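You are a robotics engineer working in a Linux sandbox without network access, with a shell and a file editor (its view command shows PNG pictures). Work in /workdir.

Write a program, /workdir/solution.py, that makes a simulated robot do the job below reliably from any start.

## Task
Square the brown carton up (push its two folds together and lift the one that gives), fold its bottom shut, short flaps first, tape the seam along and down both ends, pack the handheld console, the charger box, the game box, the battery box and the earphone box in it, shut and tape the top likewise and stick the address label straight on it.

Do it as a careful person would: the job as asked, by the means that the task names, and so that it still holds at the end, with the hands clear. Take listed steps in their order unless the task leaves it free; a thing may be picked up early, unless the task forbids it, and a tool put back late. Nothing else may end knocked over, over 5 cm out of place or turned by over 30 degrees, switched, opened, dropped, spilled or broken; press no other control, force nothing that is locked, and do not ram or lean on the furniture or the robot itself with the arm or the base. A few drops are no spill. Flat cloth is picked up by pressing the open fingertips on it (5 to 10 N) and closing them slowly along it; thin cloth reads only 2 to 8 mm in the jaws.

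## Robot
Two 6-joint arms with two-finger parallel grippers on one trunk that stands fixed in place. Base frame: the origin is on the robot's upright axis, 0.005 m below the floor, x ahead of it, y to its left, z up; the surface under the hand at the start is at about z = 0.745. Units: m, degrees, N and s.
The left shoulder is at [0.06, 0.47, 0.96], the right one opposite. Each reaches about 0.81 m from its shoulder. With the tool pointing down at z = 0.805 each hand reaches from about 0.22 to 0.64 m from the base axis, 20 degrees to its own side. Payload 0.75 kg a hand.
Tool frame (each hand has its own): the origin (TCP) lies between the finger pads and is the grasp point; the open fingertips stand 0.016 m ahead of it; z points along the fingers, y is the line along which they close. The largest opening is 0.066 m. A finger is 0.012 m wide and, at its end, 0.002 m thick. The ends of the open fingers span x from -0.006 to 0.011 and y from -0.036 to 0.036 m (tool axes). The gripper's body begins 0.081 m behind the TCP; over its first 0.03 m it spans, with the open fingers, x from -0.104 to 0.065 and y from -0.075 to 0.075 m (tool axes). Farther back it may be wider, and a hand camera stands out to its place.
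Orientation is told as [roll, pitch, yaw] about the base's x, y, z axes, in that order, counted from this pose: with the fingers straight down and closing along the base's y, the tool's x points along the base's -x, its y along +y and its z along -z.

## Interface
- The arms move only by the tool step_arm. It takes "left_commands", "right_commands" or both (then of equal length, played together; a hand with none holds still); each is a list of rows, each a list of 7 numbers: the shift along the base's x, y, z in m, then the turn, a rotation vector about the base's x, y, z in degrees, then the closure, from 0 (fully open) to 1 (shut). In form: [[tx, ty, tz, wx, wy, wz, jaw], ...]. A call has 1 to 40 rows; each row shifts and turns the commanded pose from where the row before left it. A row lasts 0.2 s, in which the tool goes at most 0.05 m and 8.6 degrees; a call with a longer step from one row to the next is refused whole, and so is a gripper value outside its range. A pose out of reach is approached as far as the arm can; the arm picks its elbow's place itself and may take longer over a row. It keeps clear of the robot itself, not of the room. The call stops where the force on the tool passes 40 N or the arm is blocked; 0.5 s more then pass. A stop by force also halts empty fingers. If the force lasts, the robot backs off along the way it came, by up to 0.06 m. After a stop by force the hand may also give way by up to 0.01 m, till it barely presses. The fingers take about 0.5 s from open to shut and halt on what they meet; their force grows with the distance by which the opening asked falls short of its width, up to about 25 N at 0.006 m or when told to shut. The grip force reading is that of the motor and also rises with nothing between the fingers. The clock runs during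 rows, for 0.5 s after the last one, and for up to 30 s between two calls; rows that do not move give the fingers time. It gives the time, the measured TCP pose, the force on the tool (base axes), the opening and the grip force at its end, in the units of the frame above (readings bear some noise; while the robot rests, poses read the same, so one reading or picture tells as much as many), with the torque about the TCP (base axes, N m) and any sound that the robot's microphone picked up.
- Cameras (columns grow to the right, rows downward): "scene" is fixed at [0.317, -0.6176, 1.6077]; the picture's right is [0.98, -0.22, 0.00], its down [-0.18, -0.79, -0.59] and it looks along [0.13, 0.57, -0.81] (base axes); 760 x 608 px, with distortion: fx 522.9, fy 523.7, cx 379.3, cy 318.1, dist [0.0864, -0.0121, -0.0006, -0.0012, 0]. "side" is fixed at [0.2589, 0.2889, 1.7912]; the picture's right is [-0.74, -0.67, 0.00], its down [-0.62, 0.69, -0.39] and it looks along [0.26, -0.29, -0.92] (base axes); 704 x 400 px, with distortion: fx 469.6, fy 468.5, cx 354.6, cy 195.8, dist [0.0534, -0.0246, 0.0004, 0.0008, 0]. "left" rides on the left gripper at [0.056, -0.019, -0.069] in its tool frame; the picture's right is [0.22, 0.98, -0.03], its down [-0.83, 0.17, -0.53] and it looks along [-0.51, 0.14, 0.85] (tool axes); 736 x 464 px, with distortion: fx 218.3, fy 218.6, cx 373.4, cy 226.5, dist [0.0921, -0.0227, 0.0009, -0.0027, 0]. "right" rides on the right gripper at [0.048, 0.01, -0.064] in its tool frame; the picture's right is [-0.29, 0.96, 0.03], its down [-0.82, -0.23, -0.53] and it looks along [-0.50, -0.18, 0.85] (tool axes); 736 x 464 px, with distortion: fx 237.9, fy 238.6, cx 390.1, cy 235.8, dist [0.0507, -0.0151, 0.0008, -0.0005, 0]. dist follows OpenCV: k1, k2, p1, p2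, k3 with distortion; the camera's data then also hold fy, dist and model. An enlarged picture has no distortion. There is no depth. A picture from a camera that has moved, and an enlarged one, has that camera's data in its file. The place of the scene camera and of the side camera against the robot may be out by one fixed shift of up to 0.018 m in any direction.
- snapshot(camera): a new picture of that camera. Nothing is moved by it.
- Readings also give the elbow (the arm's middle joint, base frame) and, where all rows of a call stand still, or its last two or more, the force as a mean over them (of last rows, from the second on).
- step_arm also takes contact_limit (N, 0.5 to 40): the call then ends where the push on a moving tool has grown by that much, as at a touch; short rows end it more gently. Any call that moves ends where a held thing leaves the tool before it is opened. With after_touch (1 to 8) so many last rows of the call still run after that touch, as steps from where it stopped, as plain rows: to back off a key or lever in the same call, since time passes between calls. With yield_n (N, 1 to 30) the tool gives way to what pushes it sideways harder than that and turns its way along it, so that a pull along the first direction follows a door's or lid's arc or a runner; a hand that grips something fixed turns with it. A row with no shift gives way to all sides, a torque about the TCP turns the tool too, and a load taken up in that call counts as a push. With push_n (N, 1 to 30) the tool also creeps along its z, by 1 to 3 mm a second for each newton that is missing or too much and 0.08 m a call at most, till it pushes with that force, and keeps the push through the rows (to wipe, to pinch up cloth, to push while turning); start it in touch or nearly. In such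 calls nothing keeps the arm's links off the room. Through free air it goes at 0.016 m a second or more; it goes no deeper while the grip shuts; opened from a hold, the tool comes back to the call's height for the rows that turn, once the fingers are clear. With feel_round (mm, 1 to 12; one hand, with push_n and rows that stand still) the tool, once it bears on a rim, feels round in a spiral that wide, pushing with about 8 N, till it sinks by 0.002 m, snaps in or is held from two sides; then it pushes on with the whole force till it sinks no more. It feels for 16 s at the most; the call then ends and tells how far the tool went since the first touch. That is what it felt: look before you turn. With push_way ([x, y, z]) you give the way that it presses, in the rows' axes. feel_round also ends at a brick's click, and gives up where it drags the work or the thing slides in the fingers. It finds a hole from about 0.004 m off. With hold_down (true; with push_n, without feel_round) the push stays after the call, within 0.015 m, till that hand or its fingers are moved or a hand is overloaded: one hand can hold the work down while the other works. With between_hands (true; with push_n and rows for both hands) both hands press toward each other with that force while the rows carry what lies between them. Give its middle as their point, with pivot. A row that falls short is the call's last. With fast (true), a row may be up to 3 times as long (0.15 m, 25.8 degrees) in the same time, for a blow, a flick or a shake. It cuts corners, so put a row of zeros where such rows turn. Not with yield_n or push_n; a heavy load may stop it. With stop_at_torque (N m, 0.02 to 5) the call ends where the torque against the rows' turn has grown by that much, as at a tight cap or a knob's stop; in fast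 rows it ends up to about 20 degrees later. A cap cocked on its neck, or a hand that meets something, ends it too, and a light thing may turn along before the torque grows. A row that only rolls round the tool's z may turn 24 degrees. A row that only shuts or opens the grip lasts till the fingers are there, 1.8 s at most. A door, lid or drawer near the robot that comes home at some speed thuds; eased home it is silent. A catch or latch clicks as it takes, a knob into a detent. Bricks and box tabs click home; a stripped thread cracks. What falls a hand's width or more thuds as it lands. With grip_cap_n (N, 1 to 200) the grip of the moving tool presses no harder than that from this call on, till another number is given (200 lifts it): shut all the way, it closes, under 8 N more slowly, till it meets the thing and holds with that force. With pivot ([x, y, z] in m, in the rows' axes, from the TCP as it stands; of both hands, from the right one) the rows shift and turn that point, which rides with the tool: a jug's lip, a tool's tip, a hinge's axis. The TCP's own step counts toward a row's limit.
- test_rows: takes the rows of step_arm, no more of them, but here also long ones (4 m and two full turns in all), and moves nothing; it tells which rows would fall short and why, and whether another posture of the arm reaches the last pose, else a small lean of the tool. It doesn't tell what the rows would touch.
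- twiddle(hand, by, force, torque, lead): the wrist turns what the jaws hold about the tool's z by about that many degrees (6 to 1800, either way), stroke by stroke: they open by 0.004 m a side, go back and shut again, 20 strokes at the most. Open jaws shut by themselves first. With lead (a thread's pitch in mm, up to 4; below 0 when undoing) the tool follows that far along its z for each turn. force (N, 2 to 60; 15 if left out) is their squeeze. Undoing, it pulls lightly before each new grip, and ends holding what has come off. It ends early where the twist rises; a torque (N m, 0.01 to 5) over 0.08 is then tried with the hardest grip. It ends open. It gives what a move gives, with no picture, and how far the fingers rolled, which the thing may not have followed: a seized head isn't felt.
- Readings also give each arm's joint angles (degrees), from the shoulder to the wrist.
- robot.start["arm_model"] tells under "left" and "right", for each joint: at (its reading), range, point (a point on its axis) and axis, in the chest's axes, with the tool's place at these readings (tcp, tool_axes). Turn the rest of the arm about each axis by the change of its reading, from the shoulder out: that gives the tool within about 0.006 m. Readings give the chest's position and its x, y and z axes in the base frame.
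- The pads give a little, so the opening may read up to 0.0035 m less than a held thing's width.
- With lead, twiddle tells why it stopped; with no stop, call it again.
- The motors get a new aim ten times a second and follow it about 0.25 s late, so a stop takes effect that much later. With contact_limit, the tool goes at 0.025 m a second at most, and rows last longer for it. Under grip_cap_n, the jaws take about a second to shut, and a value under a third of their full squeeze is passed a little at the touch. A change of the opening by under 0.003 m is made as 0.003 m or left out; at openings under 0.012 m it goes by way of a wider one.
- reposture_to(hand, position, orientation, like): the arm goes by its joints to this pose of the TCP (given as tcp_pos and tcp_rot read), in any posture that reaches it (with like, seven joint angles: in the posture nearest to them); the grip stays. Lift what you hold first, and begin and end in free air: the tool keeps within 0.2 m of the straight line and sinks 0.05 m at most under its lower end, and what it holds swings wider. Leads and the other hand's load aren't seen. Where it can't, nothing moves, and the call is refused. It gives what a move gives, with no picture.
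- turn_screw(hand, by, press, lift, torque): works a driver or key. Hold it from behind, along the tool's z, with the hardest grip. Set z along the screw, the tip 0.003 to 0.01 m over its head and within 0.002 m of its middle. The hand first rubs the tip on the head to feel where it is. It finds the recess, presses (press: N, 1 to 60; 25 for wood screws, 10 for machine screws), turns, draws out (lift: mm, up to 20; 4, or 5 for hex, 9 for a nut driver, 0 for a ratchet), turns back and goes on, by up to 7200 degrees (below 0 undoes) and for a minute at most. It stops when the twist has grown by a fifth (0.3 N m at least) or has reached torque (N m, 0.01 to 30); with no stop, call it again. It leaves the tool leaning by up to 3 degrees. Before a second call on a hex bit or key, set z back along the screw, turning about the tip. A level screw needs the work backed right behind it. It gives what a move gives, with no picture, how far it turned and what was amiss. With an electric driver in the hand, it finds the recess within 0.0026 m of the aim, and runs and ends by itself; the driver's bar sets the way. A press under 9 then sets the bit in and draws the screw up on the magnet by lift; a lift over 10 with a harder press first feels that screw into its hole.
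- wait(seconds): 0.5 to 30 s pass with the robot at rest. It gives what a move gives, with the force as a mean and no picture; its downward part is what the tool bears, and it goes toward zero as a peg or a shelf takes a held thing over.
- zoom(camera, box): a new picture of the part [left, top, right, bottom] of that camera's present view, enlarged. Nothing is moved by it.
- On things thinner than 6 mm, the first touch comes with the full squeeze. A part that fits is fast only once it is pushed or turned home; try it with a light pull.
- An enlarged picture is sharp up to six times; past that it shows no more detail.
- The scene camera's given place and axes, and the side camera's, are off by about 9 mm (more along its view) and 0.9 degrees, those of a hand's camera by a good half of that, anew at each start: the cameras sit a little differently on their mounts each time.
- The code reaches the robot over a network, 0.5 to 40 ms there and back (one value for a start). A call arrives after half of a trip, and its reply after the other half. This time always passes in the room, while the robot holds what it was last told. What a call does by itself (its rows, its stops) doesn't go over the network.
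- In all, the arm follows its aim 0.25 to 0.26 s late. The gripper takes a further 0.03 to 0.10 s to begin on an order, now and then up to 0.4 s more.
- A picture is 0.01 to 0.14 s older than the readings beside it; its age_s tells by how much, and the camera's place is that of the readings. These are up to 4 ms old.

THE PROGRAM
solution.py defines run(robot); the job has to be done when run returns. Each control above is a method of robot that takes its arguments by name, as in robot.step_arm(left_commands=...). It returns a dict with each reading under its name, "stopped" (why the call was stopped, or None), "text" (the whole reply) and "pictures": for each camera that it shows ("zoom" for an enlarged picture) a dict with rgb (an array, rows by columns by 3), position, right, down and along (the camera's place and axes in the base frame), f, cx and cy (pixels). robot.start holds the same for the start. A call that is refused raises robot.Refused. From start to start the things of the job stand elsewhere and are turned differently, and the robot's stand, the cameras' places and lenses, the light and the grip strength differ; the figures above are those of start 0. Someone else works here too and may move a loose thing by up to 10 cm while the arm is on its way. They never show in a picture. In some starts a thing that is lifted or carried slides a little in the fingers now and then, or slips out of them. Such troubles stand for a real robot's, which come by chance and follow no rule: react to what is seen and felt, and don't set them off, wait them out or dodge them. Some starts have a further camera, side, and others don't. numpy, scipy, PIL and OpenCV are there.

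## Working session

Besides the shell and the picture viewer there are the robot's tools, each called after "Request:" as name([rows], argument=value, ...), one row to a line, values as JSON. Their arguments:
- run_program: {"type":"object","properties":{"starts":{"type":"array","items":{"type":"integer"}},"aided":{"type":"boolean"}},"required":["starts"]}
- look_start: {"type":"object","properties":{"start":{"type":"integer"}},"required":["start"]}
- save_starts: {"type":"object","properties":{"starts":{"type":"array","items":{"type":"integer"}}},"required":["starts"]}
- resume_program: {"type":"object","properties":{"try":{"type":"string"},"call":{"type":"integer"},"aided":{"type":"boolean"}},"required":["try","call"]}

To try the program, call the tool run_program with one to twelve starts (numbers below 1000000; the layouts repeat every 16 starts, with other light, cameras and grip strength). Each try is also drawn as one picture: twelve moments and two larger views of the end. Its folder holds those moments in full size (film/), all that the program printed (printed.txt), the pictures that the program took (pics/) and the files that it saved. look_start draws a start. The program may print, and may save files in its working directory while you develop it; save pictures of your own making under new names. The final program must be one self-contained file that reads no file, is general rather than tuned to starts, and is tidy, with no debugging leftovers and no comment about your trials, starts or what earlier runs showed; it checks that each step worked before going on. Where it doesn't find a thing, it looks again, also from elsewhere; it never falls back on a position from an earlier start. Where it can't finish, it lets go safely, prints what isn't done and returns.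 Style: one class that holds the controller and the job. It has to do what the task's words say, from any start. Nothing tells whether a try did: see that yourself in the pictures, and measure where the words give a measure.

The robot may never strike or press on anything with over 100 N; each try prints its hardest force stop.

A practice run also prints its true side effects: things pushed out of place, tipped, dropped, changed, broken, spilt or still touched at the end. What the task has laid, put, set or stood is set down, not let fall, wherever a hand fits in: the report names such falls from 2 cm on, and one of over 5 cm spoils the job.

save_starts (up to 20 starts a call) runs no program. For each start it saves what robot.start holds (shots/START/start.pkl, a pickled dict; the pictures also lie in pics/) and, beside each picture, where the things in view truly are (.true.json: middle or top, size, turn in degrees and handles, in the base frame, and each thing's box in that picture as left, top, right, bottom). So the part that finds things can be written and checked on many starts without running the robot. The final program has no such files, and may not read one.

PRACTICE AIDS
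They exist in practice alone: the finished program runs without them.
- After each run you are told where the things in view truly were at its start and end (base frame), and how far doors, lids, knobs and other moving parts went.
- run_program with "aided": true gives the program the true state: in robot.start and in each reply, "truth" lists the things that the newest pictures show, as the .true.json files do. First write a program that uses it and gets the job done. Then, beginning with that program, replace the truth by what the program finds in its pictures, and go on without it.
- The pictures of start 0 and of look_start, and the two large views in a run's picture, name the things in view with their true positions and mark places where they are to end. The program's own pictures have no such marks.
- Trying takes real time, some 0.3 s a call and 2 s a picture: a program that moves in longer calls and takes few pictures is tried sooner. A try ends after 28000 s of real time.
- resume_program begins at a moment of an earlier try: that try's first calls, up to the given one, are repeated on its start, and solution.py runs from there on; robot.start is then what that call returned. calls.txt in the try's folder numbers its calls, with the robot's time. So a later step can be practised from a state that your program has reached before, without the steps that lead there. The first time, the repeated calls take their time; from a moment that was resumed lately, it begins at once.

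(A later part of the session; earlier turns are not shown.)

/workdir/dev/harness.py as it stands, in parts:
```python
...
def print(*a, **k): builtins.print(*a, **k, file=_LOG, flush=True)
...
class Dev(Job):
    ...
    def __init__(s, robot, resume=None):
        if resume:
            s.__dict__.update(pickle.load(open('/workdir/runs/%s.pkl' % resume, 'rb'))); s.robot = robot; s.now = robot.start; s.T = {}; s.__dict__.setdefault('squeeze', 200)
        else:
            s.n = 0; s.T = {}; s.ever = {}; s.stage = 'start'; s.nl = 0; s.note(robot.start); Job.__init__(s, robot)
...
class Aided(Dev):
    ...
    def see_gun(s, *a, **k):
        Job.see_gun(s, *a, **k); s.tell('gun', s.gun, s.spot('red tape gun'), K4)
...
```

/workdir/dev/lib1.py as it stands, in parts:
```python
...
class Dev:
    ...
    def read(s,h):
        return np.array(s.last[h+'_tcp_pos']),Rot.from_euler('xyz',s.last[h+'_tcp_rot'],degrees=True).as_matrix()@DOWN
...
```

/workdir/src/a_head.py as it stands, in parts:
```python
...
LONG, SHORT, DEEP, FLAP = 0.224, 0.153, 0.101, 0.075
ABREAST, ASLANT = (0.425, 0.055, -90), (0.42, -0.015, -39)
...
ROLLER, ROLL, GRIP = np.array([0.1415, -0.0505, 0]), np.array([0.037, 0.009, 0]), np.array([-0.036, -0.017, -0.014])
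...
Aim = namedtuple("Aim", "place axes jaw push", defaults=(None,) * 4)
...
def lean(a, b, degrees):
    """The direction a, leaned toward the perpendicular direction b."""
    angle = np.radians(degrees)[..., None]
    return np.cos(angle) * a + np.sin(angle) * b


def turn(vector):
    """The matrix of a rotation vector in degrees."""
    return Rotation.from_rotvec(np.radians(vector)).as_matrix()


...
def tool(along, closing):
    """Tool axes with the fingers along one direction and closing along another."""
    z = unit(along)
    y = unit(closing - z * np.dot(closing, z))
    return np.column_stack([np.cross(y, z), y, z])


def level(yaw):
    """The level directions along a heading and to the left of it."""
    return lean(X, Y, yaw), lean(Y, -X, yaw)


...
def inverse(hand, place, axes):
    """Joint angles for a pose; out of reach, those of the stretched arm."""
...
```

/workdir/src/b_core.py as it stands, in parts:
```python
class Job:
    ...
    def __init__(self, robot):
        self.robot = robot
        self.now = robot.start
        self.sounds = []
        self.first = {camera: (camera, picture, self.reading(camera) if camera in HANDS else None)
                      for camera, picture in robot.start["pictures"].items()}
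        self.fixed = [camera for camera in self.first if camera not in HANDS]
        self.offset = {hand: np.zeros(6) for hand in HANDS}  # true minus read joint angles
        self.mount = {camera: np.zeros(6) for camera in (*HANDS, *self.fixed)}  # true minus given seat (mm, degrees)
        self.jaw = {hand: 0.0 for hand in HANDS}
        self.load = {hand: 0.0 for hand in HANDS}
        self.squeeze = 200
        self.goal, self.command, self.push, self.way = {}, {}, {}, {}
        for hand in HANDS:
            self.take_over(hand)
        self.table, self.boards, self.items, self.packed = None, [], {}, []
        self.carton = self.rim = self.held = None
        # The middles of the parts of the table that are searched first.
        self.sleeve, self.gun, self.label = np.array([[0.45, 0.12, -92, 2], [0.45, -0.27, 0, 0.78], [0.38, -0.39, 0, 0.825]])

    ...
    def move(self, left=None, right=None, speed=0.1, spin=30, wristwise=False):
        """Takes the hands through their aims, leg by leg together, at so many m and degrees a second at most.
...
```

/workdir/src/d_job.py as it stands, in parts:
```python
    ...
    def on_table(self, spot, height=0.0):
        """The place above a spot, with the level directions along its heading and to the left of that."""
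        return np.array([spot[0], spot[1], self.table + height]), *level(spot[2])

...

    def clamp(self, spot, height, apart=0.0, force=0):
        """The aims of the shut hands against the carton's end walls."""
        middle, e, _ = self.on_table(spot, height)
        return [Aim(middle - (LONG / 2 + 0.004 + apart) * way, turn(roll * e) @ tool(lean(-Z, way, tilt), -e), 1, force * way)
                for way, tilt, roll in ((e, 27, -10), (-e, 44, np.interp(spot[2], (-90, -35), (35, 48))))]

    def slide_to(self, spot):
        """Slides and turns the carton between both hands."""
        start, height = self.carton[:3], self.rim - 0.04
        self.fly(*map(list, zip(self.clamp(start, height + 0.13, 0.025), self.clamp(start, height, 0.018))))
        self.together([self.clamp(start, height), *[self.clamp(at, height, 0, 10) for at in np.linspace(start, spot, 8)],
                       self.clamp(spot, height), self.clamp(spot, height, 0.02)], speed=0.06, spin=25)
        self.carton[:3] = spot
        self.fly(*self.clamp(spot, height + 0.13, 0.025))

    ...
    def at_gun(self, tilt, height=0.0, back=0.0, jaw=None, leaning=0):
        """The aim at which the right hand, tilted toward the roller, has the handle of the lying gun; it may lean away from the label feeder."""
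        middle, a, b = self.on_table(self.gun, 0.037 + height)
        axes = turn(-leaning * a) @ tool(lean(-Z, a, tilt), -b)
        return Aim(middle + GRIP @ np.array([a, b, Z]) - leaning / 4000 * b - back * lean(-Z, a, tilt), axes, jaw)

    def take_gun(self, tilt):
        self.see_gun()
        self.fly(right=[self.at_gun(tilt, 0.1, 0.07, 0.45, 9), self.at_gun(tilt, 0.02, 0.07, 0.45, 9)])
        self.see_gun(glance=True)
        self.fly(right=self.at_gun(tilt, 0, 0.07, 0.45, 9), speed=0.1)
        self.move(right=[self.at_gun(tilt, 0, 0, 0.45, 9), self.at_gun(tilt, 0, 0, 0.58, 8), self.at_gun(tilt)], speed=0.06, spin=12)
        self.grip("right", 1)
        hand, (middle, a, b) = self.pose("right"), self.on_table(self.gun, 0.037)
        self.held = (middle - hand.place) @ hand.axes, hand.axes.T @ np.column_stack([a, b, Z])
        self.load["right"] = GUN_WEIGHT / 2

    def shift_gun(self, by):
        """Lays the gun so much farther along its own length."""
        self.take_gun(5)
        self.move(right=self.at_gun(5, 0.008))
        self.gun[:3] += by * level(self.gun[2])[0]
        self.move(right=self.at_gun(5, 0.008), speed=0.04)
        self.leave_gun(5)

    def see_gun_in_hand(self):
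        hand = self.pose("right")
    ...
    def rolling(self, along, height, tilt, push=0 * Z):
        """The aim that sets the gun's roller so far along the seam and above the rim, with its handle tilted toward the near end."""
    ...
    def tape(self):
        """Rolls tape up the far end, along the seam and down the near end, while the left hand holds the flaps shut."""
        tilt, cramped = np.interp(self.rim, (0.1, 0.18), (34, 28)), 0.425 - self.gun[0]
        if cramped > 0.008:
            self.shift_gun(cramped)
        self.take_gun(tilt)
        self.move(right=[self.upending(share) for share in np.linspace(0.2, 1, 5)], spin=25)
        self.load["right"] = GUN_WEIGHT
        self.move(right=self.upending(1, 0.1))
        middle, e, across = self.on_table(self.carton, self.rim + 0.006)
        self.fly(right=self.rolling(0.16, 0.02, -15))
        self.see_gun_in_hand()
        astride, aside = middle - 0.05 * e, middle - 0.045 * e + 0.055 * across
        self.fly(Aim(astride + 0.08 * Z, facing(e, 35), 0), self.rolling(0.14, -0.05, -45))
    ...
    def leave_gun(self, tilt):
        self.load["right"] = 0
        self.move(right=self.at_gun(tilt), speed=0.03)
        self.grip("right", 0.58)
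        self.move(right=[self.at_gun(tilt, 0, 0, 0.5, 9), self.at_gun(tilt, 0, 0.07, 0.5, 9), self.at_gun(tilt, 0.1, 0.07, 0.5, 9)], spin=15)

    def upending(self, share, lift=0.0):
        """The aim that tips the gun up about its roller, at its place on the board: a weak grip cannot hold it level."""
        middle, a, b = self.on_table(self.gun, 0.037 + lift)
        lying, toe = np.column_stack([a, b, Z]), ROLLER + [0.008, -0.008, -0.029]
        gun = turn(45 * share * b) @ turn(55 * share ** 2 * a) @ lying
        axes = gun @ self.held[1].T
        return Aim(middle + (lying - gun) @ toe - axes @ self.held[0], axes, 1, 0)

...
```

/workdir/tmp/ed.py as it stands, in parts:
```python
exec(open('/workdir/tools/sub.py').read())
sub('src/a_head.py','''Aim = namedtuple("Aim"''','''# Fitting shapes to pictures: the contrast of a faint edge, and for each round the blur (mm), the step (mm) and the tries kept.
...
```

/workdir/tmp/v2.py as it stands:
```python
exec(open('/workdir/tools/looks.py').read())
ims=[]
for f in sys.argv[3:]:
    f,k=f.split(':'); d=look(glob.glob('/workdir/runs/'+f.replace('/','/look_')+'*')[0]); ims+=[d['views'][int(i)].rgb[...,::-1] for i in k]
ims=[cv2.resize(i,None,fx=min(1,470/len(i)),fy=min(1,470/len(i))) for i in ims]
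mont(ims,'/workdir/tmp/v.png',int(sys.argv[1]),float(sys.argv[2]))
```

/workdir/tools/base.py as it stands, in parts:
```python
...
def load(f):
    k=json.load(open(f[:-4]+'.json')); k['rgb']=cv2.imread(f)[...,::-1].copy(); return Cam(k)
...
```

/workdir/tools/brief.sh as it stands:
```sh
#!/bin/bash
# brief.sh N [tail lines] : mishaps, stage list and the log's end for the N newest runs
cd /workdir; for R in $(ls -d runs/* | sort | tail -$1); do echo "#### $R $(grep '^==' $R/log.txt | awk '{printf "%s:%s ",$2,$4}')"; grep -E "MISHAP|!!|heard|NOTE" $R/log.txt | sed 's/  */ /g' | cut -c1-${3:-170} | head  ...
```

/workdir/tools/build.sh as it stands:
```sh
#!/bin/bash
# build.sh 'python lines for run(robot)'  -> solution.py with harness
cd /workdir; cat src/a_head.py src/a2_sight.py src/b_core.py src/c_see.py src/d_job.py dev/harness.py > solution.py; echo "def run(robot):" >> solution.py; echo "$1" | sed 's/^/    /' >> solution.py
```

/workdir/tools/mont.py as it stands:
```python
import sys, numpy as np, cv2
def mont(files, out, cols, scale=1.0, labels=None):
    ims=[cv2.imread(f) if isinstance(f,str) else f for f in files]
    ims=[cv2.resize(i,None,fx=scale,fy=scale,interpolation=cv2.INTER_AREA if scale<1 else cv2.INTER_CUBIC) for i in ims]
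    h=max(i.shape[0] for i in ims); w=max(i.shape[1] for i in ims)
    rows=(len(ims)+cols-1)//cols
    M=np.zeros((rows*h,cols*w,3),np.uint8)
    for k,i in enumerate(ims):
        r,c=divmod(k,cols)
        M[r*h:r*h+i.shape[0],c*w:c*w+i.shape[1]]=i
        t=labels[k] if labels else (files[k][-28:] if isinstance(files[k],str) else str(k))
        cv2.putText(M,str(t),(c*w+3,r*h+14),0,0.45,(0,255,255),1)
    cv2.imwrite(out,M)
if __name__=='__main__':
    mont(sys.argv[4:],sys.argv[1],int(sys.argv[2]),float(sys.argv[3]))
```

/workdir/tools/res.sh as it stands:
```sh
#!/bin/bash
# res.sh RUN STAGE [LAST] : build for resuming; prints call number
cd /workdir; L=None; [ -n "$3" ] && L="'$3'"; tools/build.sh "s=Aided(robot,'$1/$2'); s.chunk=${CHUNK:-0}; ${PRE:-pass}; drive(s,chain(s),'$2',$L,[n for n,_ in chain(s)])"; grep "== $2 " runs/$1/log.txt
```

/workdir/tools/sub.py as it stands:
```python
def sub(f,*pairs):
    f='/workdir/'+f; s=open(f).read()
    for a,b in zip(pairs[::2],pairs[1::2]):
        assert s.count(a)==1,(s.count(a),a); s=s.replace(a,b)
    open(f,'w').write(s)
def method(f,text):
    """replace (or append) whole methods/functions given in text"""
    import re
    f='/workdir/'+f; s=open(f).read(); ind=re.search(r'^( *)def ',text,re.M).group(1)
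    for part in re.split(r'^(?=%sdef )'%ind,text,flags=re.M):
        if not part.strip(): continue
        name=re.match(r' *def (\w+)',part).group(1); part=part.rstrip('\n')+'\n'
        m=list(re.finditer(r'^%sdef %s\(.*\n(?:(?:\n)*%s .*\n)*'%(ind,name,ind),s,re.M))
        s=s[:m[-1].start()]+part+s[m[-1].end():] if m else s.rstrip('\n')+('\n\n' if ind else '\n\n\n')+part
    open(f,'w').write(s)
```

```bash
cd /workdir && cat > tmp/up.py <<'E'
import glob,json,itertools
exec(open('/workdir/src/a_head.py').read())
guns=[]
for k in range(16):
    T={t['name']:t for f in glob.glob(f'/workdir/shots/{k}/pics/*.true.json') for t in json.load(open(f))['things']}
    t=T['address label']; y=t['yaw']+90; a,b=level(y); p=np.array(t['centre'])+.059*a+.118*b
    g=T.get('red tape gun')
    if g: p=np.array(g['centre']); y=g['yaw']
    c=.425-p[0]
    if c>.008: p=p+c*level(y)[0]
    guns.append((p[0],p[1],y)); print(k,np.round(guns[-1],3),bool(g))
def run(g,tilt,P,R,rp,Yw,Y0,yp):
    a,b=level(g[2]); middle=np.array([g[0],g[1],.742+.037]); lying=np.column_stack([a,b,Z])
    ax=tool(lean(-Z,a,tilt),-b); pl=middle+lying@GRIP; held=((middle-pl)@ax,ax.T@lying); toe=ROLLER+[.008,-.008,-.029]
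    qs=[]
    for s in np.linspace(0,1,11):
        gun=turn(Yw*(Y0-g[2])*s**yp*Z)@turn(P*s*b)@turn(R*s**rp*a)@lying; axes=gun@held[1].T
        qs.append(inverse('right',middle+(lying-gun)@toe-axes@held[0],axes))
    qs=np.array(qs); return qs[:,4].min(),175+qs[:,5].min(),qs[:,2].min()
for tilt in (28,34,20):
  for par in [(45,55,2,0,0,1),(45,55,2,1,-10,1),(45,55,2,1,-20,1),(45,55,1,1,-10,1),(30,62,1,1,-10,1),(30,62,1.5,1,-10,1)]:
    o=np.array([run(g,tilt,*par) for g in guns]); print(tilt,par,'q5',o[:,0].round().astype(int),'q6',o[:,1].min().round(),'q3',o[:,2].min().round())
E
python3 tmp/up.py
```

```text
0 [  0.424  -0.325 -11.   ] False
1 [ 0.479 -0.29  -6.   ] False
2 [  0.417  -0.314 -13.   ] False
3 [  0.424  -0.273 -14.   ] True
4 [  0.443  -0.356 -16.   ] False
5 [ 0.473 -0.273  2.   ] False
6 [ 0.505 -0.228  7.   ] False
7 [ 0.425 -0.277 -2.   ] True
8 [ 0.484 -0.235  5.   ] True
9 [ 0.451 -0.259 -1.   ] False
10 [ 0.466 -0.253 14.   ] True
11 [ 0.425 -0.245 -2.   ] True
12 [ 0.428 -0.211 18.   ] False
13 [ 0.477 -0.244  2.   ] False
14 [  0.421  -0.26  -11.   ] False
15 [ 0.463 -0.227  5.   ] True
28 (45, 55, 2, 0, 0, 1) q5 [20 19 22 27 20 15 17 18 17 19  9 21 10 18 26 18] q6 -3.0 q3 67.0
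28 (45, 55, 2, 1, -10, 1) q5 [20 19 22 26 19 15 17 18 17 19  9 21 10 18 26 18] q6 0.0 q3 78.0
28 (45, 55, 2, 1, -20, 1) q5 [20 19 22 27 20 15 17 18 17 19  9 21 10 18 26 18] q6 7.0 q3 80.0
28 (45, 55, 1, 1, -10, 1) q5 [14 17 14 18 14 15 17 14 17 16  9 17 10 17 18 17] q6 -5.0 q3 81.0
28 (30, 62, 1, 1, -10, 1) q5 [ 7 12  8  9  7 12 16  9 15 12  9 11  9 14 10 14] q6 -5.0 q3 107.0
28 (30, 62, 1.5, 1, -10, 1) q5 [14 19 15 17 14 15 17 16 17 19  9 19 10 18 18 18] q6 -5.0 q3 103.0
34 (45, 55, 2, 0, 0, 1) q5 [19 20 22 27 20 15 15 19 17 19  9 22 11 18 26 18] q6 -3.0 q3 73.0
34 (45, 55, 2, 1, -10, 1) q5 [19 20 21 26 19 17 15 20 17 20 11 23 13 19 26 19] q6 1.0 q3 83.0
34 (45, 55, 2, 1, -20, 1) q5 [21 21 23 28 20 18 15 21 17 21 12 24 14 19 28 19] q6 9.0 q3 84.0
34 (45, 55, 1, 1, -10, 1) q5 [ 9 13 11 14  9 11 13 10 13 12  6 13  8 14 14 14] q6 -4.0 q3 85.0
34 (30, 62, 1, 1, -10, 1) q5 [ 0  6  3  3  2  5 10  2  8  5  4  5  4  8  3  8] q6 -2.0 q3 111.0
34 (30, 62, 1.5, 1, -10, 1) q5 [ 9 14  9 11  9 13 15 11 16 14  9 13 11 16 12 16] q6 -5.0 q3 107.0
20 (45, 55, 2, 0, 0, 1) q5 [19 23 21 26 20 20 25 19 23 22 17 23 17 23 26 23] q6 -3.0 q3 57.0
20 (45, 55, 2, 1, -10, 1) q5 [19 23 21 26 20 20 25 19 23 22 17 23 17 23 26 23] q6 -0.0 q3 71.0
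20 (45, 55, 2, 1, -20, 1) q5 [19 23 21 26 20 20 25 19 23 22 17 23 17 23 26 23] q6 6.0 q3 73.0
20 (45, 55, 1, 1, -10, 1) q5 [19 23 20 24 19 20 25 19 23 22 17 23 17 23 24 23] q6 -5.0 q3 75.0
20 (30, 62, 1, 1, -10, 1) q5 [16 21 16 18 16 20 25 18 23 21 17 20 17 23 19 23] q6 -5.0 q3 100.0
20 (30, 62, 1.5, 1, -10, 1) q5 [19 23 21 25 20 20 25 19 23 22 17 23 17 23 26 23] q6 -5.0 q3 97.0
```

```bash
cd /workdir && cat > tmp/cl.py <<'E'
import glob,json,itertools
exec(open('/workdir/src/a_head.py').read()); exec(open('/workdir/src/a2_sight.py').read())
box=lambda x,y,z:[[a,b,-c] for a in np.linspace(*x,3) for b in np.linspace(*y,5) for c in z]
BODY=np.array(box((-.02,.02),(-.076,.076),(.095,.115))+box((.045,.065),(-.02,.02),(.09,.11))+box((-.113,-.06),(-.025,.025),(.11,.155))+box((-.03,.03),(-.03,.03),(.15,.2,.25)))
for hand,sg,tilts,rolls in (('right',-1,(27,36,44,52,60),(0,10,20,30,40,50)),('left',1,(27,36,44,52,60),(-30,-20,-10,0,10,20))):
 for h in (.135,.079):
  for spot in (ABREAST,(.4225,.02,-65),ASLANT):
    print(hand,h,spot,'rolls',rolls)
    for tilt in tilts:
        o=[]
        for roll in rolls:
            e=level(spot[2])[0]; way=sg*e; p=np.array([*spot[:2],.742+h])-(LONG/2+.004)*way; ax=turn(roll*e)@tool(lean(-Z,way,tilt),-e)
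            q=inverse(hand,p,ax); q2=min(inverse(hand,p+d*Z-.02*way,ax)[4] for d in np.linspace(0,.13,6))
            o.append('%3d %2d %2d %3d|'%(q[2],q[4],q2,1e3*((p+BODY@ax.T)[:,2].min()-.742)))
        print('  ',tilt,*o)
E
python3 tmp/cl.py
```

```text
right 0.135 (0.425, 0.055, -90) rolls (0, 10, 20, 30, 40, 50)
   27  82 51 50 185|  90 39 38 180|  97 26 25 175| 103 15 13 164| 108 10  8 147| 113 19 16 130|
   36  89 45 45 167|  96 33 33 163| 102 21 21 158| 108  9  9 152| 112  5  2 139| 116 18  4 124|
   44  94 43 43 150| 100 33 34 146| 105 23 24 142| 110 16 17 138| 115 16 11 132| 118 24  6 117|
   52  98 44 45 133| 103 36 38 130| 108 30 32 126| 112 27 27 123| 116 28 22 121| 119 33 19 110|
   60 101 47 49 116| 105 43 44 113| 109 39 40 110| 112 38 36 109| 115 39 32 108| 118 43 31 102|
right 0.135 (0.4225, 0.02, -65) rolls (0, 10, 20, 30, 40, 50)
   27  59 74 75 185|  73 59 60 180|  84 45 46 175|  94 32 33 164| 102 21 23 147| 109 19 20 130|
   36  62 73 74 167|  74 61 62 163|  84 49 50 158|  93 39 41 152| 101 32 34 139| 107 31 32 124|
   44  64 74 75 150|  75 64 65 146|  84 54 56 142|  91 47 49 138|  98 42 44 132| 104 41 43 117|
   52  65 76 77 133|  74 67 69 130|  82 60 62 126|  89 55 57 123|  95 52 54 121|  99 51 53 110|
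   60  66 78 80 116|  73 72 74 113|  80 67 69 110|  85 63 65 109|  90 61 63 108|  94 61 62 102|
right 0.135 (0.42, -0.015, -39) rolls (0, 10, 20, 30, 40, 50)
   27  11 107 108 185|  33 90 94 180|  54 73 76 175|  67 61 63 164|  78 52 55 147|  85 48 50 130|
   36  11 109 110 167|  17 100 103 163|  46 82 85 158|  60 71 74 152|  70 64 66 139|  77 60 62 124|
   44  11 111 112 150|  11 105 106 146|  36 90 94 142|  52 80 83 138|  62 73 76 132|  69 70 72 117|
   52  11 112 114 133|  11 107 108 130|  18 100 103 126|  40 89 93 123|  51 83 86 121|  58 80 82 110|
   60  11 114 115 116|  11 110 111 113|  11 106 107 110|  20 100 103 109|  37 93 97 108|  45 90 93 102|
right 0.079 (0.425, 0.055, -90) rolls (0, 10, 20, 30, 40, 50)
   27  85 44 43 129|  93 31 30 124|  99 18 17 119| 105  7  4 108| 110 11  8  91| 113 24 16  74|
   36  91 39 39 111|  98 27 28 107| 104 16 16 102| 109  7  8  96| 113 14  2  83| 116 26  7  68|
   44  95 39 40  94| 101 29 30  90| 107 22 23  86| 111 19 17  82| 115 24 11  76| 118 33 13  61|
   52  99 42 43  77| 104 35 37  74| 108 31 32  70| 112 31 26  67| 115 34 23  65| 118 41 25  54|
   60 101 47 49  60| 105 43 44  57| 109 41 40  54| 112 42 36  53| 114 44 35  52| 116 49 36  46|
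right 0.079 (0.4225, 0.02, -65) rolls (0, 10, 20, 30, 40, 50)
   27  63 67 68 129|  76 53 53 124|  87 39 40 119|  96 27 28 108| 103 19 21  91| 109 23 20  74|
   36  65 68 69 111|  77 55 56 107|  86 44 46 102|  94 35 37  96| 101 31 33  83| 107 33 32  68|
   44  66 69 71  94|  76 59 61  90|  85 50 52  86|  92 44 46  82|  98 41 43  76| 103 43 43  61|
   52  66 72 73  77|  75 64 66  74|  83 58 59  70|  89 53 55  67|  94 51 53  65|  98 52 53  54|
   60  66 75 77  60|  73 70 71  57|  79 65 67  54|  85 62 64  53|  89 61 62  52|  92 61 62  46|
right 0.079 (0.42, -0.015, -39) rolls (0, 10, 20, 30, 40, 50)
   27  11 103 103 129|  39 82 86 124|  57 67 70 119|  70 56 58 108|  79 49 51  91|  86 46 48  74|
   36  11 105 106 111|  28 91 99 107|  49 76 79 102|  62 66 69  96|  71 60 63  83|  78 57 60  68|
   44  11 107 108  94|  11 101 102  90|  39 85 89  86|  53 76 79  82|  62 70 73  76|  68 68 70  61|
   52  11 109 110  77|  11 104 105  74|  21 96 100  70|  41 86 90  67|  51 81 84  65|  57 78 80  54|
   60  11 111 112  60|  11 107 108  57|  11 103 105  54|  14 99 101  53|  34 92 96  52|  42 88 91  46|
left 0.135 (0.425, 0.055, -90) rolls (-30, -20, -10, 0, 10, 20)
   27  76 84 84 153|  84 73 73 175|  92 62 62 180| 100 50 50 185| 108 37 37 180| 115 24 24 175|
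   36  83 79 79 142|  90 69 70 158|  98 59 59 163| 105 48 49 167| 111 36 38 163| 118 25 27 158|
   44  89 75 77 131|  95 67 68 142| 102 58 59 146| 108 49 50 150| 114 40 41 146| 120 32 34 142|
   52  94 73 75 120| 100 66 68 126| 105 59 60 130| 111 52 53 133| 116 45 47 130| 121 40 42 126|
   60  99 73 74 107| 104 67 69 110| 108 62 63 113| 112 57 59 116| 117 52 54 113| 121 50 51 110|
left 0.135 (0.4225, 0.02, -65) rolls (-30, -20, -10, 0, 10, 20)
   27 101 57 57 153| 104 48 48 175| 108 39 39 180| 111 31 30 185| 114 25 24 180| 116 23 22 175|
   36 109 50 50 142| 112 41 41 158| 115 31 31 163| 118 21 21 167| 121 12 11 163| 123 10  8 158|
   44 116 46 47 131| 118 37 38 142| 121 27 28 146| 124 17 18 150| 126  7  8 146| 128  6  2 142|
   52 121 45 47 120| 124 37 39 126| 126 29 30 130| 129 22 22 133| 131 18 13 130| 133 18  4 126|
   60 126 48 47 107| 129 42 40 110| 131 37 33 113| 133 33 25 116| 134 31 18 113| 136 32 10 110|
left 0.135 (0.42, -0.015, -39) rolls (-30, -20, -10, 0, 10, 20)
   27 112 27 26 153| 110 25 23 175| 107 27 26 180| 104 33 32 185| 101 41 40 180|  97 50 49 175|
   36 119 17 16 142| 117 11  9 158| 115 14 13 163| 112 23 22 167| 109 32 32 163| 106 42 42 158|
   44 124 14 10 131| 123  3  1 142| 120  7  8 146| 118 18 18 150| 115 28 28 146| 112 37 38 142|
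   52 129 22  4 120| 127 16  4 126| 125 16 13 130| 123 21 22 133| 120 29 30 130| 118 37 38 126|
   60 132 33  8 107| 130 30 11 110| 129 29 18 113| 127 31 25 116| 125 35 32 113| 123 41 40 110|
left 0.079 (0.425, 0.055, -90) rolls (-30, -20, -10, 0, 10, 20)
   27  78 78 78  97|  87 66 67 119|  95 55 55 124| 103 42 42 129| 110 29 30 124| 117 16 17 119|
   36  85 74 74  86|  92 63 64 102| 100 53 53 107| 107 42 43 111| 114 31 32 107| 120 22 24 102|
   44  90 71 72  75|  96 62 63  86| 103 53 54  90| 109 44 46  94| 115 36 38  90| 121 31 33  86|
   52  95 70 71  64| 100 63 64  70| 106 56 57  74| 111 49 51  77| 116 44 46  74| 121 41 42  70|
   60  99 71 72  51| 103 65 67  54| 108 60 61  57| 112 56 57  60| 117 52 54  57| 120 51 51  54|
left 0.079 (0.4225, 0.02, -65) rolls (-30, -20, -10, 0, 10, 20)
   27 103 51 51  97| 107 42 41 119| 110 32 31 124| 114 22 21 129| 116 15 13 124| 119 16 14 119|
   36 111 46 46  86| 114 36 36 102| 117 26 26 107| 120 15 15 111| 123  3  3 107| 125  8  6 102|
   44 116 44 45  75| 120 35 36  86| 123 26 27  90| 126 18 18  94| 128 13  8  90| 130 16  2  86|
   52 122 46 47  64| 124 39 39  70| 127 33 30  74| 130 28 22  77| 132 27 13  74| 133 29  5  70|
   60 126 52 47  51| 128 47 40  54| 130 43 33  57| 133 41 27  60| 134 41 21  57| 136 43 19  54|
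left 0.079 (0.42, -0.015, -39) rolls (-30, -20, -10, 0, 10, 20)
   27 114 23 22  97| 112 17 15 119| 110 18 16 124| 107 25 23 129| 104 34 33 124| 100 44 43 119|
   36 121 18 16  86| 119  6  6 102| 117  5  4 107| 114 16 16 111| 111 27 27 107| 108 37 37 102|
   44 125 22 10  75| 124 13  1  86| 122 11  8  90| 119 17 18  94| 117 26 27  90| 113 35 36  86|
   52 129 32  8  64| 128 26  5  70| 126 24 13  74| 124 26 21  77| 121 31 30  74| 118 38 38  70|
   60 131 44 20  51| 130 40 18  54| 128 38 20  57| 127 38 26  60| 125 41 33  57| 122 45 40  54|
```

```bash
cd /workdir && cat > tmp/e.py <<'E'
exec(open('/workdir/tools/sub.py').read())
sub('src/d_job.py',"((e, 27, -10), (-e, 44, np.interp(spot[2], (-90, -35), (35, 48))))","((e, 24, -10), (-e, 44, np.interp(spot[2], (-90, -40), (12, 40))))",
"start, height = self.carton[:3], self.rim - 0.04","start, height = self.carton[:3], min(self.rim - 0.023, 0.135)",
'''        tilt, cramped = np.interp(self.rim, (0.1, 0.18), (34, 28)), 0.425 - self.gun[0]
        if cramped > 0.008:
            self.shift_gun(cramped)
''','''        tilt = np.interp(self.rim, (0.1, 0.18), (34, 28))
        self.see_gun()
        handy = np.r_[self.gun[:2] + max(0, 0.425 - self.gun[0]) * level(self.gun[2])[0][:2], min(self.gun[2], 3)]
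        if handy[0] > self.gun[0] + 0.008 or handy[2] < self.gun[2] - 5:
            self.shift_gun(handy - self.gun[:3])
''','''    def take_gun(self, tilt):
        self.see_gun()
''','''    def take_gun(self, tilt):
''',"gun = turn(45 * share * b) @","gun = turn(-share * (20 + self.gun[2]) * Z) @ turn(45 * share * b) @")
method('src/d_job.py','''    def shift_gun(self, by):
        """Lays the gun so far (x, y, heading) from where it lies."""
        self.take_gun(5)
        self.move(right=self.at_gun(5, 0.008))
        self.gun[:3] += by
        self.gun_shift += by
        self.move(right=self.at_gun(5, 0.008), speed=0.04, spin=12)
        self.leave_gun(5)
''')
sub('src/b_core.py',"        self.carton = self.rim = self.held = None\n","        self.carton = self.rim = self.held = None\n        self.gun_shift = np.zeros(3)\n")
sub('dev/harness.py',"s.__dict__.setdefault('squeeze', 200)","s.__dict__.setdefault('gun_shift', np.zeros(3))")
E
python3 tmp/e.py; tools/build.sh "s=Aided(robot); drive(s,chain(s),None,None,())" && for k in 12 6; do echo "## $k"; python3 tools/dry2.py $k 2>&1 | grep -E '^(!!|slide|tape|Trace|  )' | cut -c1-420; done; tools/res.sh 076_start3 tape1
```

```text
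## 12
slide1 43:lbodyC0@36% rq3=43@44
tape1 79f:lfingC0@2% lq3=47@93 rq5=21@63 rz=43@63 gap=41@78
slide2 rq3=43@95
slide3 180:lbodyC4@68% rq3=51@181
tape2 207f:lfingC0@2% rq5=19@209 rz=6@191 gap=39@206
## 6
slide1 40:lbodyC0@36% rq3=44@41
tape1 53:rbodyC7@32% 67f:lfingC0@2% 78:rbodyC8@72% lq3=48@81 rq5=16@51 gap=41@66
slide2 rq3=44@83
slide3 168:lbodyC4@68% lq5=21@168
tape2 195f:lfingC0@2% rq5=15@179 rz=31@200 gap=39@194
== tape1 call 153 t 249 cpu 2
```

Request:
resume_program(try="076_start3", call=153, aided=true)

```text
start 3: the program ran to its end; ended at 365 s after 89 calls; force stops 0; side effects: none; picture: runs/077_start3/film.png
truly, at the start (base frame, m): brown carton middle [0.487, 0.044, 0.751], turned -101.0 degrees; handheld console middle [0.553, 0.242, 0.767], turned 154.0 degrees; brown carton inside top [0.444, 0.053, 0.827], turned -101.0 degrees; charger box middle [0.659, 0.319, 0.773], turned -67.0 degrees; game box middle [0.548, 0.349, 0.766], turned -35.0 degrees; battery box middle [0.68, 0.433, 0.767], turned 139.0 degrees; earphone box middle [0.575, 0.471, 0.769], turned -85.0 degrees; address label middle [0.291, -0.361, 0.832], turned -104.0 degrees; brown carton back bottom flap middle [0.371, -0.086, 0.76], turned to 0.0 degrees (shut 90.0, open 0.0); black job board middle [0.594, 0.367, 0.753], turned -24.0 degrees; brown carton right bottom flap middle [0.368, -0.121, 0.753], turned to -0.0 degrees (shut 90.0, open 0.0); brown carton back wall middle [0.458, -0.103, 0.76], turned to 178.0 degrees (shut 90.0, open 0.0); brown carton front bottom flap middle [0.4, 0.061, 0.751], turned to 0.0 degrees (shut 90.0, open 0.0); brown carton left bottom flap middle [0.411, 0.095, 0.757], turned to 0.0 degrees (shut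 90.0, open 0.0); red tape gun middle [0.376, -0.261, 0.786], turned -14.0 degrees; brown carton left wall middle [0.494, 0.078, 0.757], turned to 2.0 degrees (shut 90.0, open 0.0)
truly, at the end (base frame, m): brown carton middle [0.371, -0.075, 0.875], turned -36.0 degrees; handheld console middle [0.554, 0.246, 0.767], turned 156.0 degrees; brown carton inside top [0.416, -0.013, 0.92], turned -36.0 degrees; charger box middle [0.659, 0.32, 0.773], turned -67.0 degrees; game box middle [0.548, 0.35, 0.766], turned -35.0 degrees; battery box middle [0.681, 0.434, 0.767], turned 139.0 degrees; earphone box middle [0.575, 0.472, 0.769], turned -85.0 degrees; address label middle [0.291, -0.361, 0.832], turned -104.0 degrees; brown carton front bottom flap middle [0.393, -0.044, 0.926], turned to 90.3 degrees (shut 90.0, open 0.0); brown carton right bottom flap middle [0.477, -0.056, 0.922], turned to 90.0 degrees (shut 90.0, open 0.0); brown carton left bottom flap middle [0.357, 0.029, 0.922], turned to 90.0 degrees (shut 90.0, open 0.0); brown carton left wall middle [0.326, 0.052, 0.875], turned to 89.2 degrees (shut 90.0, open 0.0); brown carton back bottom flap middle [0.44, 0.017, 0.926], turned to 90.3 degrees (shut 90.0, open 0.0); brown carton right wall middle [0.508, -0.079, 0.875], turned to 89.2 degrees (shut 90.0, open 0.0); brown carton back wall middle [0.462, 0.048, 0.875], turned to 90.8 degrees (shut 90.0, open 0.0); brown carton front top flap middle [0.372, -0.075, 0.787], turned to 1.2 degrees (shut 90.0, open 0.0)
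truly, parts that move: brown carton back bottom flap turns from 90 (shut) to 0 (open) degrees: 0 at the start, -0.9 to 90.3 on the way, 90.3 at the end; brown carton right bottom flap turns from 90 (shut) to 0 (open) degrees: -0 at the start, -0 to 90.1 on the way, 90 at the end; brown carton back wall turns from 90 (shut) to 0 (open) degrees: 178 at the start, 90.6 to 178 on the way, 90.8 at the end; brown carton front bottom flap turns from 90 (shut) to 0 (open) degrees: 0 at the start, -1.5 to 90.3 on the way, 90.3 at the end; brown carton left bottom flap turns from 90 (shut) to 0 (open) degrees: 0 at the start, 0 to 90.1 on the way, 90 at the end; brown carton left wall turns from 90 (shut) to 0 (open) degrees: 2 at the start, 2 to 89.4 on the way, 89.2 at the end; brown carton right wall turns from 90 (shut) to 0 (open) degrees: 87.6 at the start, 87.6 to 89.4 on the way, 89.2 at the end; brown carton left top flap turns from 90 (shut) to 0 (open) degrees: 0.9 at the start, 0.9 to 0.9 on the way, 0.9 at the end
```

```bash
cd /workdir; tools/brief.sh 1 40
```

```text
#### runs/077_start3 tape1:153 slide2:214 
 heard 205 ['snap']
 MISHAP 214 the right hand cannot get to [ 0.53 -0.09 0.88]
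 MISHAP 221 the right hand cannot get to [ 0.53 -0.09 0.88]
 MISHAP 228 the right hand cannot get to [ 0.53 -0.09 0.88]
 MISHAP 235 the right hand cannot get to [ 0.53 -0.09 0.88]
...
== tape1 call 153 t 249 cpu 0
 gun [383,-259,-14,784] err [7,2,0,-2] [0.5] #15
 gun [384,-259,-14,782] err [8,2,0,-4] [0.35] #16
 gun [423,-269,-13,784] err [8,1,0,-2] [0.46] #17
 held ([-2,0,-2],[0.3,1.2,-0.9]) true-seen ([1,-8,8],[-0.0,0.0,0.7]) [0.43]
 carton [426,-11,-36,-1,90,90,90,90] err [9,2,0,0,0,0,0,0] [0.31] #19
== slide2 call 214 t 358 cpu 4
 carton [425,-11,-36,-1,90,83,80,85] err [9,2,0,0,0,-7,-10,-5] [0.33] #20
 carton [426,-11,-36,-1,90,83,78,75] err [9,2,-1,0,0,-7,-13,-15] [0.35] #21
 carton [426,-11,-36,-1,87,90,78,71] err [9,2,0,0,-3,0,-12,-20] [0.35] #22
 carton [426,-11,-36,-1,90,89,78,71] err [9,2,-1,0,0,-1,-13,-19] [0.36] #23
RuntimeError: the carton does not slide into place
```

```bash
cd /workdir && grep -E '^   (1[6-9][0-9]|2[01][0-9]) ' runs/077_start3/log.txt | sed 's/  */ /g; s/, /,/g' | cut -c1-200 | sed -n 10,50p; ls runs/077_start3 | head -30; python3 tmp/v2.py 2 0.8 077_start3/019:0123
```

```text
 174 r [351,-272,832] err [0,-1,1] F [0,-1,-1] w36.8/0 q3 126 frontB=52 frontT=2 leftB=87 rightW=89 C[369,-77,875] -36/90
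 175 r [384,-277,771] err [0,0,1] F [-1,0,-1] w27.6/0 q3 129 frontT=2 leftB=87 leftW=89 rightW=89 C[369,-77,875] -36/90
 176 r [384,-277,771] err [0,0,1] F [1,0,3] w21.6/28 q3 129 frontT=2 leftB=87 leftW=89 rightW=89 C[369,-77,875] -36/90
 177 r [462,-317,913] err [-2,-1,-3] F [0,0,-3] w21.6/28 q3 116 backB=52 leftB=87 leftW=89 rightB=87 rightW=89 C[369,-77,875] -36/90
 178 r [465,-317,1017] err [1,-1,1] F [2,0,0] w21.6/28 q3 106 roller [326,-215,-44] slip [0,1,0] box [415,-15,-36,-1,88,88,53,53]
 179 r [622,-145,1107] err [-1,0,2] F [1,1,2] w21.6/28 q3 59 roller [160,6,24] slip [0,2,0] box [415,-15,-36,-1,88,88,53,53]
 180 l [465,33,1072] err [-2,0,1] F [1,0,0] w66.0/0 q3 85 roller [159,6,26] slip [0,1,0] box [415,-15,-36,-1,88,88,53,53]
 185 l [385,19,1009] err [1,2,1] F [1,-2,0] w66.0/0 q3 82 r [662,-175,975] err [0,0,2] F [4,0,1] w21.6/27 q3 53 roller [140,0,-52] slip [0,0,1] box [415,-15,-36,-1,88,88,53,53]
 186 l [383,17,932] err [-1,0,4] F [-1,-1,20] w64.8/0 q3 91 roller [140,-2,-52] slip [0,0,1] box [416,-14,-36,-1,90,90,90,90]
 187 l [383,17,932] err [-1,0,4] F [-10,9,16] w64.8/0 q3 91 r [650,-165,972] err [0,1,1] F [8,-3,0] w22.4/28 q3 57 roller [125,-3,-56] slip [0,0,4] box [416,-14,-36,-1,90,90,90,90]
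 188 r [649,-163,1026] err [-1,2,-1] F [9,-3,-1] w22.6/27 q3 51 roller [126,-4,-5] slip [0,-1,6] box [416,-14,-36,-1,90,90,90,90]
 189 l [383,17,932] err [-1,0,4] F [-2,1,18] w65.0/0 q3 91 r [512,-63,1127] err [1,-1,1] F [1,0,0] w21.6/27 q3 80 roller [94,-2,26] slip [0,0,2] box [416,-14,-36,-1,90,90,90,90]
 190 r [506,-61,1119] err [-1,-2,3] F [-1,0,8] w21.6/27 q3 82 roller [92,-4,18] slip [0,0,1] box [416,-14,-36,-1,90,90,90,90]
 191 r [521,-71,1119] err [-1,0,2] F [1,2,9] w21.6/28 q3 81 roller [107,-3,18] slip [0,-1,1] box [416,-14,-36,-1,90,90,90,90]
 192 r [505,-60,1118] err [-1,-1,2] F [1,1,11] w21.6/27 q3 82 roller [90,-5,17] slip [0,-1,1] box [416,-14,-36,-1,90,90,90,90]
 193 r [474,-37,1118] err [2,-3,2] F [-1,-1,8] w21.6/27 q3 84 roller [54,-5,18] slip [0,-1,1] box [416,-14,-36,-1,90,90,90,90]
 194 l [384,17,956] err [0,0,-2] F [2,-1,0] w66.0/0 q3 88 roller [52,-7,18] slip [0,-1,0] box [416,-14,-36,-1,90,90,90,90]
 195 l [421,59,958] err [0,0,0] F [2,-2,0] w66.0/0 q3 55 roller [53,-6,18] slip [0,-1,1] box [416,-14,-36,-1,90,90,90,90]
 196 l [421,59,927] err [0,1,0] F [7,-3,16] w65.6/0 q3 59 roller [54,-6,18] slip [0,-1,1] box [416,-14,-36,-1,90,90,90,90]
 197 r [329,73,1114] err [2,-2,1] F [3,3,9] w21.6/28 q3 79 roller [-86,-4,17] slip [0,-1,1] box [416,-14,-36,-1,90,90,90,90]
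 198 r [228,147,1052] err [-1,0,2] F [0,6,2] w21.6/27 q3 65 roller [-129,-2,0] slip [0,0,1] box [416,-14,-36,-1,90,90,90,90]
 199 l [421,59,927] err [0,1,0] F [8,-6,15] w65.6/0 q3 59 r [230,146,1046] err [1,-1,6] F [-5,4,2] w23.2/27 q3 65 roller [-124,-4,-1] slip [0,-2,-6] box [416,-14,-36,-1,90,90,90,90]
 200 r [212,155,1019] err [-16,8,25] F [-13,11,12] w21.8/27 q3 69 roller [-126,-3,-5] slip [1,-3,0] box [416,-14,-36,-1,90,90,90,90]
 201 r [265,116,1080] err [-10,2,46] F [-9,2,16] w21.6/27 q3 80 roller [-127,-2,1] slip [1,-5,0] box [416,-15,-36,-1,90,90,90,90]
 202 l [421,59,927] err [0,0,0] F [3,-1,14] w66.0/0 q3 59 r [253,130,1066] err [-3,3,30] F [0,6,14] w23.8/28 q3 77 roller [-126,-2,0] slip [1,-5,9] box [416,-15,-36,-1,90,90,90,90]
 203 r [280,110,1147] err [1,0,0] F [1,3,1] w21.8/27 q3 65 roller [-168,-3,51] slip [0,-1,-1] box [416,-15,-36,-1,90,90,90,90]
 204 l [424,60,982] err [3,1,-5] F [4,-2,0] w66.0/0 q3 49 roller [-168,-5,51] slip [0,-2,-1] box [416,-14,-36,-1,90,90,90,90]
 205 r [465,-321,933] err [0,-3,-2] F [0,-1,0] w21.8/27 q3 115 roller [327,-231,-127] slip [0,-1,0] box [416,-14,-36,-1,90,90,90,90]
 206 r [385,-278,775] err [-1,1,-1] F [0,-1,0] w21.6/28 q3 130 backB=90 backW=90 frontB=90 leftB=90 rightB=90 C[371,-75,875] -36/90
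 207 r [384,-277,771] err [0,0,1] F [-4,-4,11] w21.8/27 q3 129 backB=90 backW=90 frontB=90 leftB=90 rightB=90 C[371,-75,875] -36/90
 208 r [384,-275,769] err [0,2,-1] F [1,1,-1] w27.8/0 q3 129 backB=90 backW=90 frontB=90 leftB=90 rightB=90 C[371,-75,875] -36/90
 209 r [352,-269,931] err [1,2,-1] F [0,1,0] w32.8/0 q3 119 backB=90 backW=90 frontB=90 leftB=90 leftW=89 rightB=90 C[371,-75,875] -36/90
 210 l [333,223,1060] err [1,0,-2] F [0,0,-1] w66.0/0 q3 94 r [332,-178,1047] err [1,2,0] F [2,2,0] w65.8/0 q3 81 backB=90 backW=90 frontB=90 frontT=1 leftB=90 leftW=89 rightB=90 rightW=89 C[371,-75,8
 214 l [333,223,1060] err [1,0,-2] F [0,0,-1] w66.0/0 q3 94 r [332,-178,1047] err [1,2,0] F [2,2,0] w65.8/0 q3 81 backB=90 backW=90 frontB=90 frontT=1 leftB=90 leftW=89 rightB=90 rightW=89 C[371,-75,8
 217 l [333,223,1059] err [0,0,-2] F [-2,1,-4] w66.0/0 q3 94 r [333,-179,1044] err [1,1,-4] F [5,4,2] w65.8/0 q3 81 backB=90 backW=90 frontB=90 frontT=1 leftB=90 leftW=89 rightB=90 rightW=89 C[371,-75
calls.txt
film
film.png
log.txt
look_015_tape1.pkl
look_016_tape1.pkl
look_017_tape1.pkl
look_018_tape1.pkl
look_019_tape1.pkl
look_020_slide2.pkl
look_021_slide2.pkl
look_022_slide2.pkl
look_023_slide2.pkl
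pics
printed.txt
slide2.pkl
solution.py
tape1.pkl
```

View /workdir/tmp/v.png

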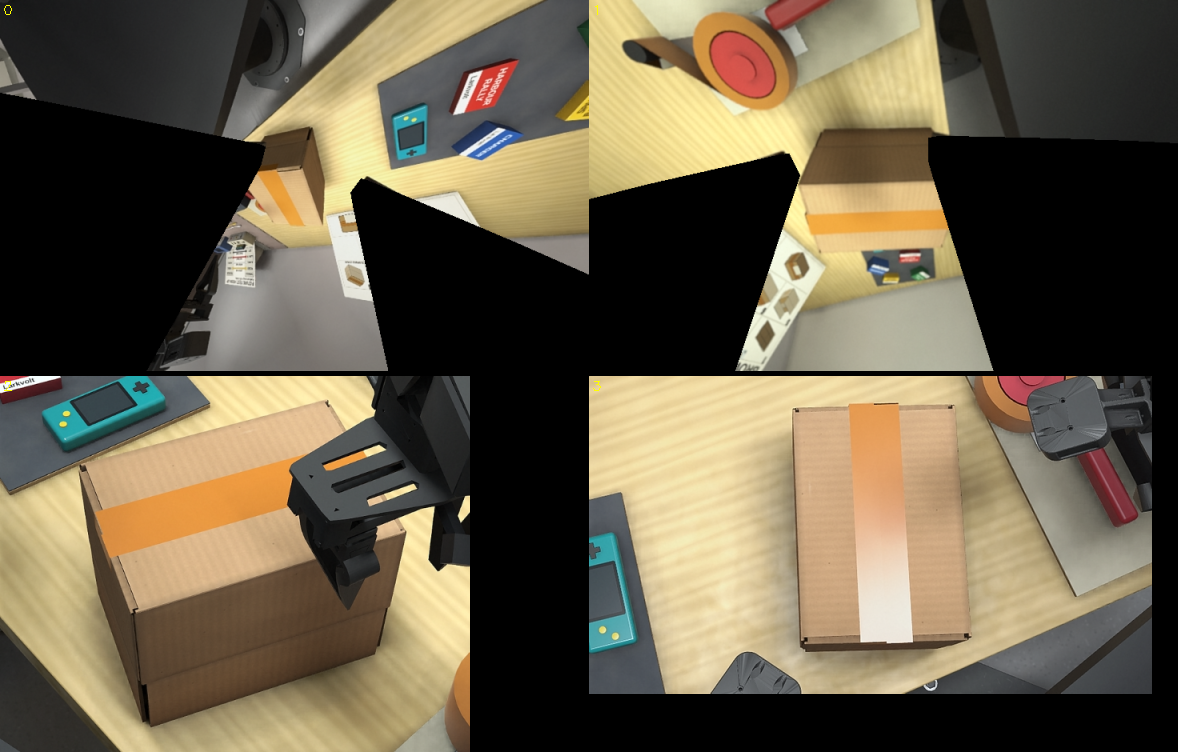

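```bash
cd /workdir && for R in 061_start9 068_start9; do echo $R; grep -E 'roller \[-1[0-9][0-9]' runs/$R/log.txt | sed 's/  */ /g; s/, /,/g; s/ l \[.* r \[/ r [/; s/box.*//' | cut -c1-200 | head -16; grep -A9 'rolling(-0.06' runs/$R/solution.py | cut -c1-170| head -6; done; python3 tools/mont.py tmp/v.png 2 0.8 $(ls runs/077_start3/film/* | sed -n 8,9p); ls runs/077_start3/film
```

```text
061_start9
 158 r [227,138,1041] err [0,3,-2] F [0,0,1] w 22 q3 73 roller [-135,1,-11] slip [0,-1,0] 
 159 r [232,135,1038] err [2,2,1] F [-5,2,1] w 24 q3 74 roller [-129,-1,-14] slip [0,-2,-9] 
 160 r [232,134,995] err [2,1,3] F [-6,3,2] w 24 q3 77 roller [-128,-2,-58] slip [0,-2,-9] 
 161 r [272,107,1028] err [3,2,3] F [-1,2,0] w 24 q3 86 roller [-141,-2,-58] slip [0,-3,-9] 
 162 r [250,121,1026] err [0,3,0] F [-1,0,1] w 24 q3 83 roller [-181,-4,-63] slip [1,-3,-9] 
 163 r [274,105,1137] err [0,3,-1] F [0,3,1] w 24 q3 72 roller [-186,-2,43] slip [0,-3,-8] 
 164 l [421,55,980] err [2,1,-1] F [1,-1,0] w 66 q3 51 roller [-184,-3,43] slip [0,-3,-7] 
        self.move(right=[self.rolling(-0.06, 0.016, 15, -8 * Z), self.rolling(-0.095, 0.016, 22, -8 * Z)], **pace)
        self.peek(); self.save('near')
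        self.move(right=[self.rolling(-0.12, 0.016, 28, -7 * Z), self.rolling(-0.132, 0.004, 42), self.rolling(-0.13, -0.002, 52)], **pace)
        self.move(Aim(push=-7 * e - 16 * Z), self.rolling(-0.125, -0.006, 53, 8 * e), **pace)
        self.move(right=self.rolling(-0.125, -0.052, 53, 8 * e), **pace)
        self.move(right=[self.rolling(-0.125, -0.052, 45, 6 * e), self.rolling(-0.127, -0.052, 33, 4 * e)], **pace)
068_start9
 354 r [233,151,968] err [0,-2,-2] F [0,2,1] w 22 q3 61 roller [-134,-3,-14] slip [0,-1,-1] 
 355 r [235,152,967] err [2,-1,6] F [-6,12,3] w 23 q3 59 roller [-127,-2,-9] slip [0,-2,-7] 
 356 r [235,151,918] err [2,-1,3] F [-5,3,2] w 24 q3 60 roller [-129,-3,-59] slip [0,-2,-8] 
 357 r [281,115,959] err [4,-2,3] F [-2,1,1] w 24 q3 78 roller [-141,-6,-59] slip [1,-4,-10] 
 358 r [261,130,957] err [2,-1,0] F [1,1,0] w 24 q3 75 roller [-181,-8,-63] slip [1,-4,-9] 
 359 r [283,112,1072] err [2,-1,3] F [1,2,-1] w 23 q3 71 roller [-178,1,47] slip [0,-1,-6] 
 360 l [425,56,909] err [2,1,-1] F [1,-1,-1] w 66 q3 57 roller [-177,1,47] slip [0,-1,-6] 
        self.move(right=[self.rolling(-0.06, 0.016, 15, -8 * Z), self.rolling(-0.095, 0.016, 22, -8 * Z)], **pace)
        self.move(right=[self.rolling(-0.12, 0.016, 28, -7 * Z), self.rolling(-0.132, 0.004, 42), self.rolling(-0.13, -0.002, 54)], **pace)
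        self.move(Aim(push=-7 * e - 16 * Z), self.rolling(-0.125, -0.006, 56, 7 * e), **pace)
        self.move(right=self.rolling(-0.125, -0.052, 56, 7 * e), **pace)
        self.move(right=[self.rolling(-0.125, -0.052, 45, 6 * e), self.rolling(-0.127, -0.052, 33, 4 * e)], **pace)
        self.move(Aim(push=-14 * Z), self.rolling(-0.15, -0.05, 33), **pace)
00_211s.png
01_222s.png
02_236s.png
03_249s.png
04_263s.png
05_277s.png
06_277s.png
07_293s.png
08_309s.png
09_328s.png
10_349s.png
11_365s.png
```

```bash
cd /workdir && cat > tmp/e.py <<'E'
exec(open('/workdir/tools/sub.py').read())
method('src/d_job.py','''    def clamp(self, spot, height, apart=0.0, force=0):
        """The aims of the shut hands against the carton's end walls; the right one rolls back as far as its reach needs."""
        middle, e, _ = self.on_table(spot, height)

        def against(way, tilt, roll):
            return Aim(middle - (LONG / 2 + 0.004 + apart) * way, turn(roll * e) @ tool(lean(-Z, way, tilt), -e), 1, force * way)

        rolls = np.arange(12, 61, 4)
        bends = [inverse("right", *against(-e, 44, roll)[:2])[2] for roll in rolls]
        return against(e, 24, -10), against(-e, 44, np.interp(58, bends, rolls))
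''')
sub('src/d_job.py','''self.rolling(-0.132, 0.004, 42), self.rolling(-0.13, -0.002, 54)], **pace)
        self.move(Aim(push=-7 * e - 16 * Z), self.rolling(-0.125, -0.006, 56, 7 * e), **pace)
''','''self.rolling(-0.134, 0.006, 42), self.rolling(-0.135, -0.022, 54)], **pace)
        self.move(Aim(push=-7 * e - 16 * Z), self.rolling(-0.125, -0.024, 56, 7 * e), **pace)
        self.move(right=self.rolling(-0.125, -0.004, 56, 7 * e), **pace)
        self.move(right=[self.rolling(-0.135, -0.004, 54), self.rolling(-0.135, -0.022, 54), self.rolling(-0.125, -0.024, 56, 7 * e)], **pace)
''')
E
python3 tmp/e.py; tools/build.sh "s=Aided(robot); drive(s,chain(s),None,None,())" && for k in 12; do echo "## $k"; python3 tools/dry2.py $k 2>&1 | grep -E '^(!!|slide|tape|Trace|  )' | cut -c1-420; done; tools/res.sh 076_start3 tape1
```

```text
## 12
slide1 43:lbodyC0@36% 
tape1 79f:lfingC0@2% lq3=47@95 rq5=21@63 rz=43@63 gap=41@78
slide2 
slide3 182:lbodyC4@65% 
tape2 209f:lfingC0@2% rq5=19@211 rz=6@193 gap=39@208
== tape1 call 153 t 249 cpu 2
```

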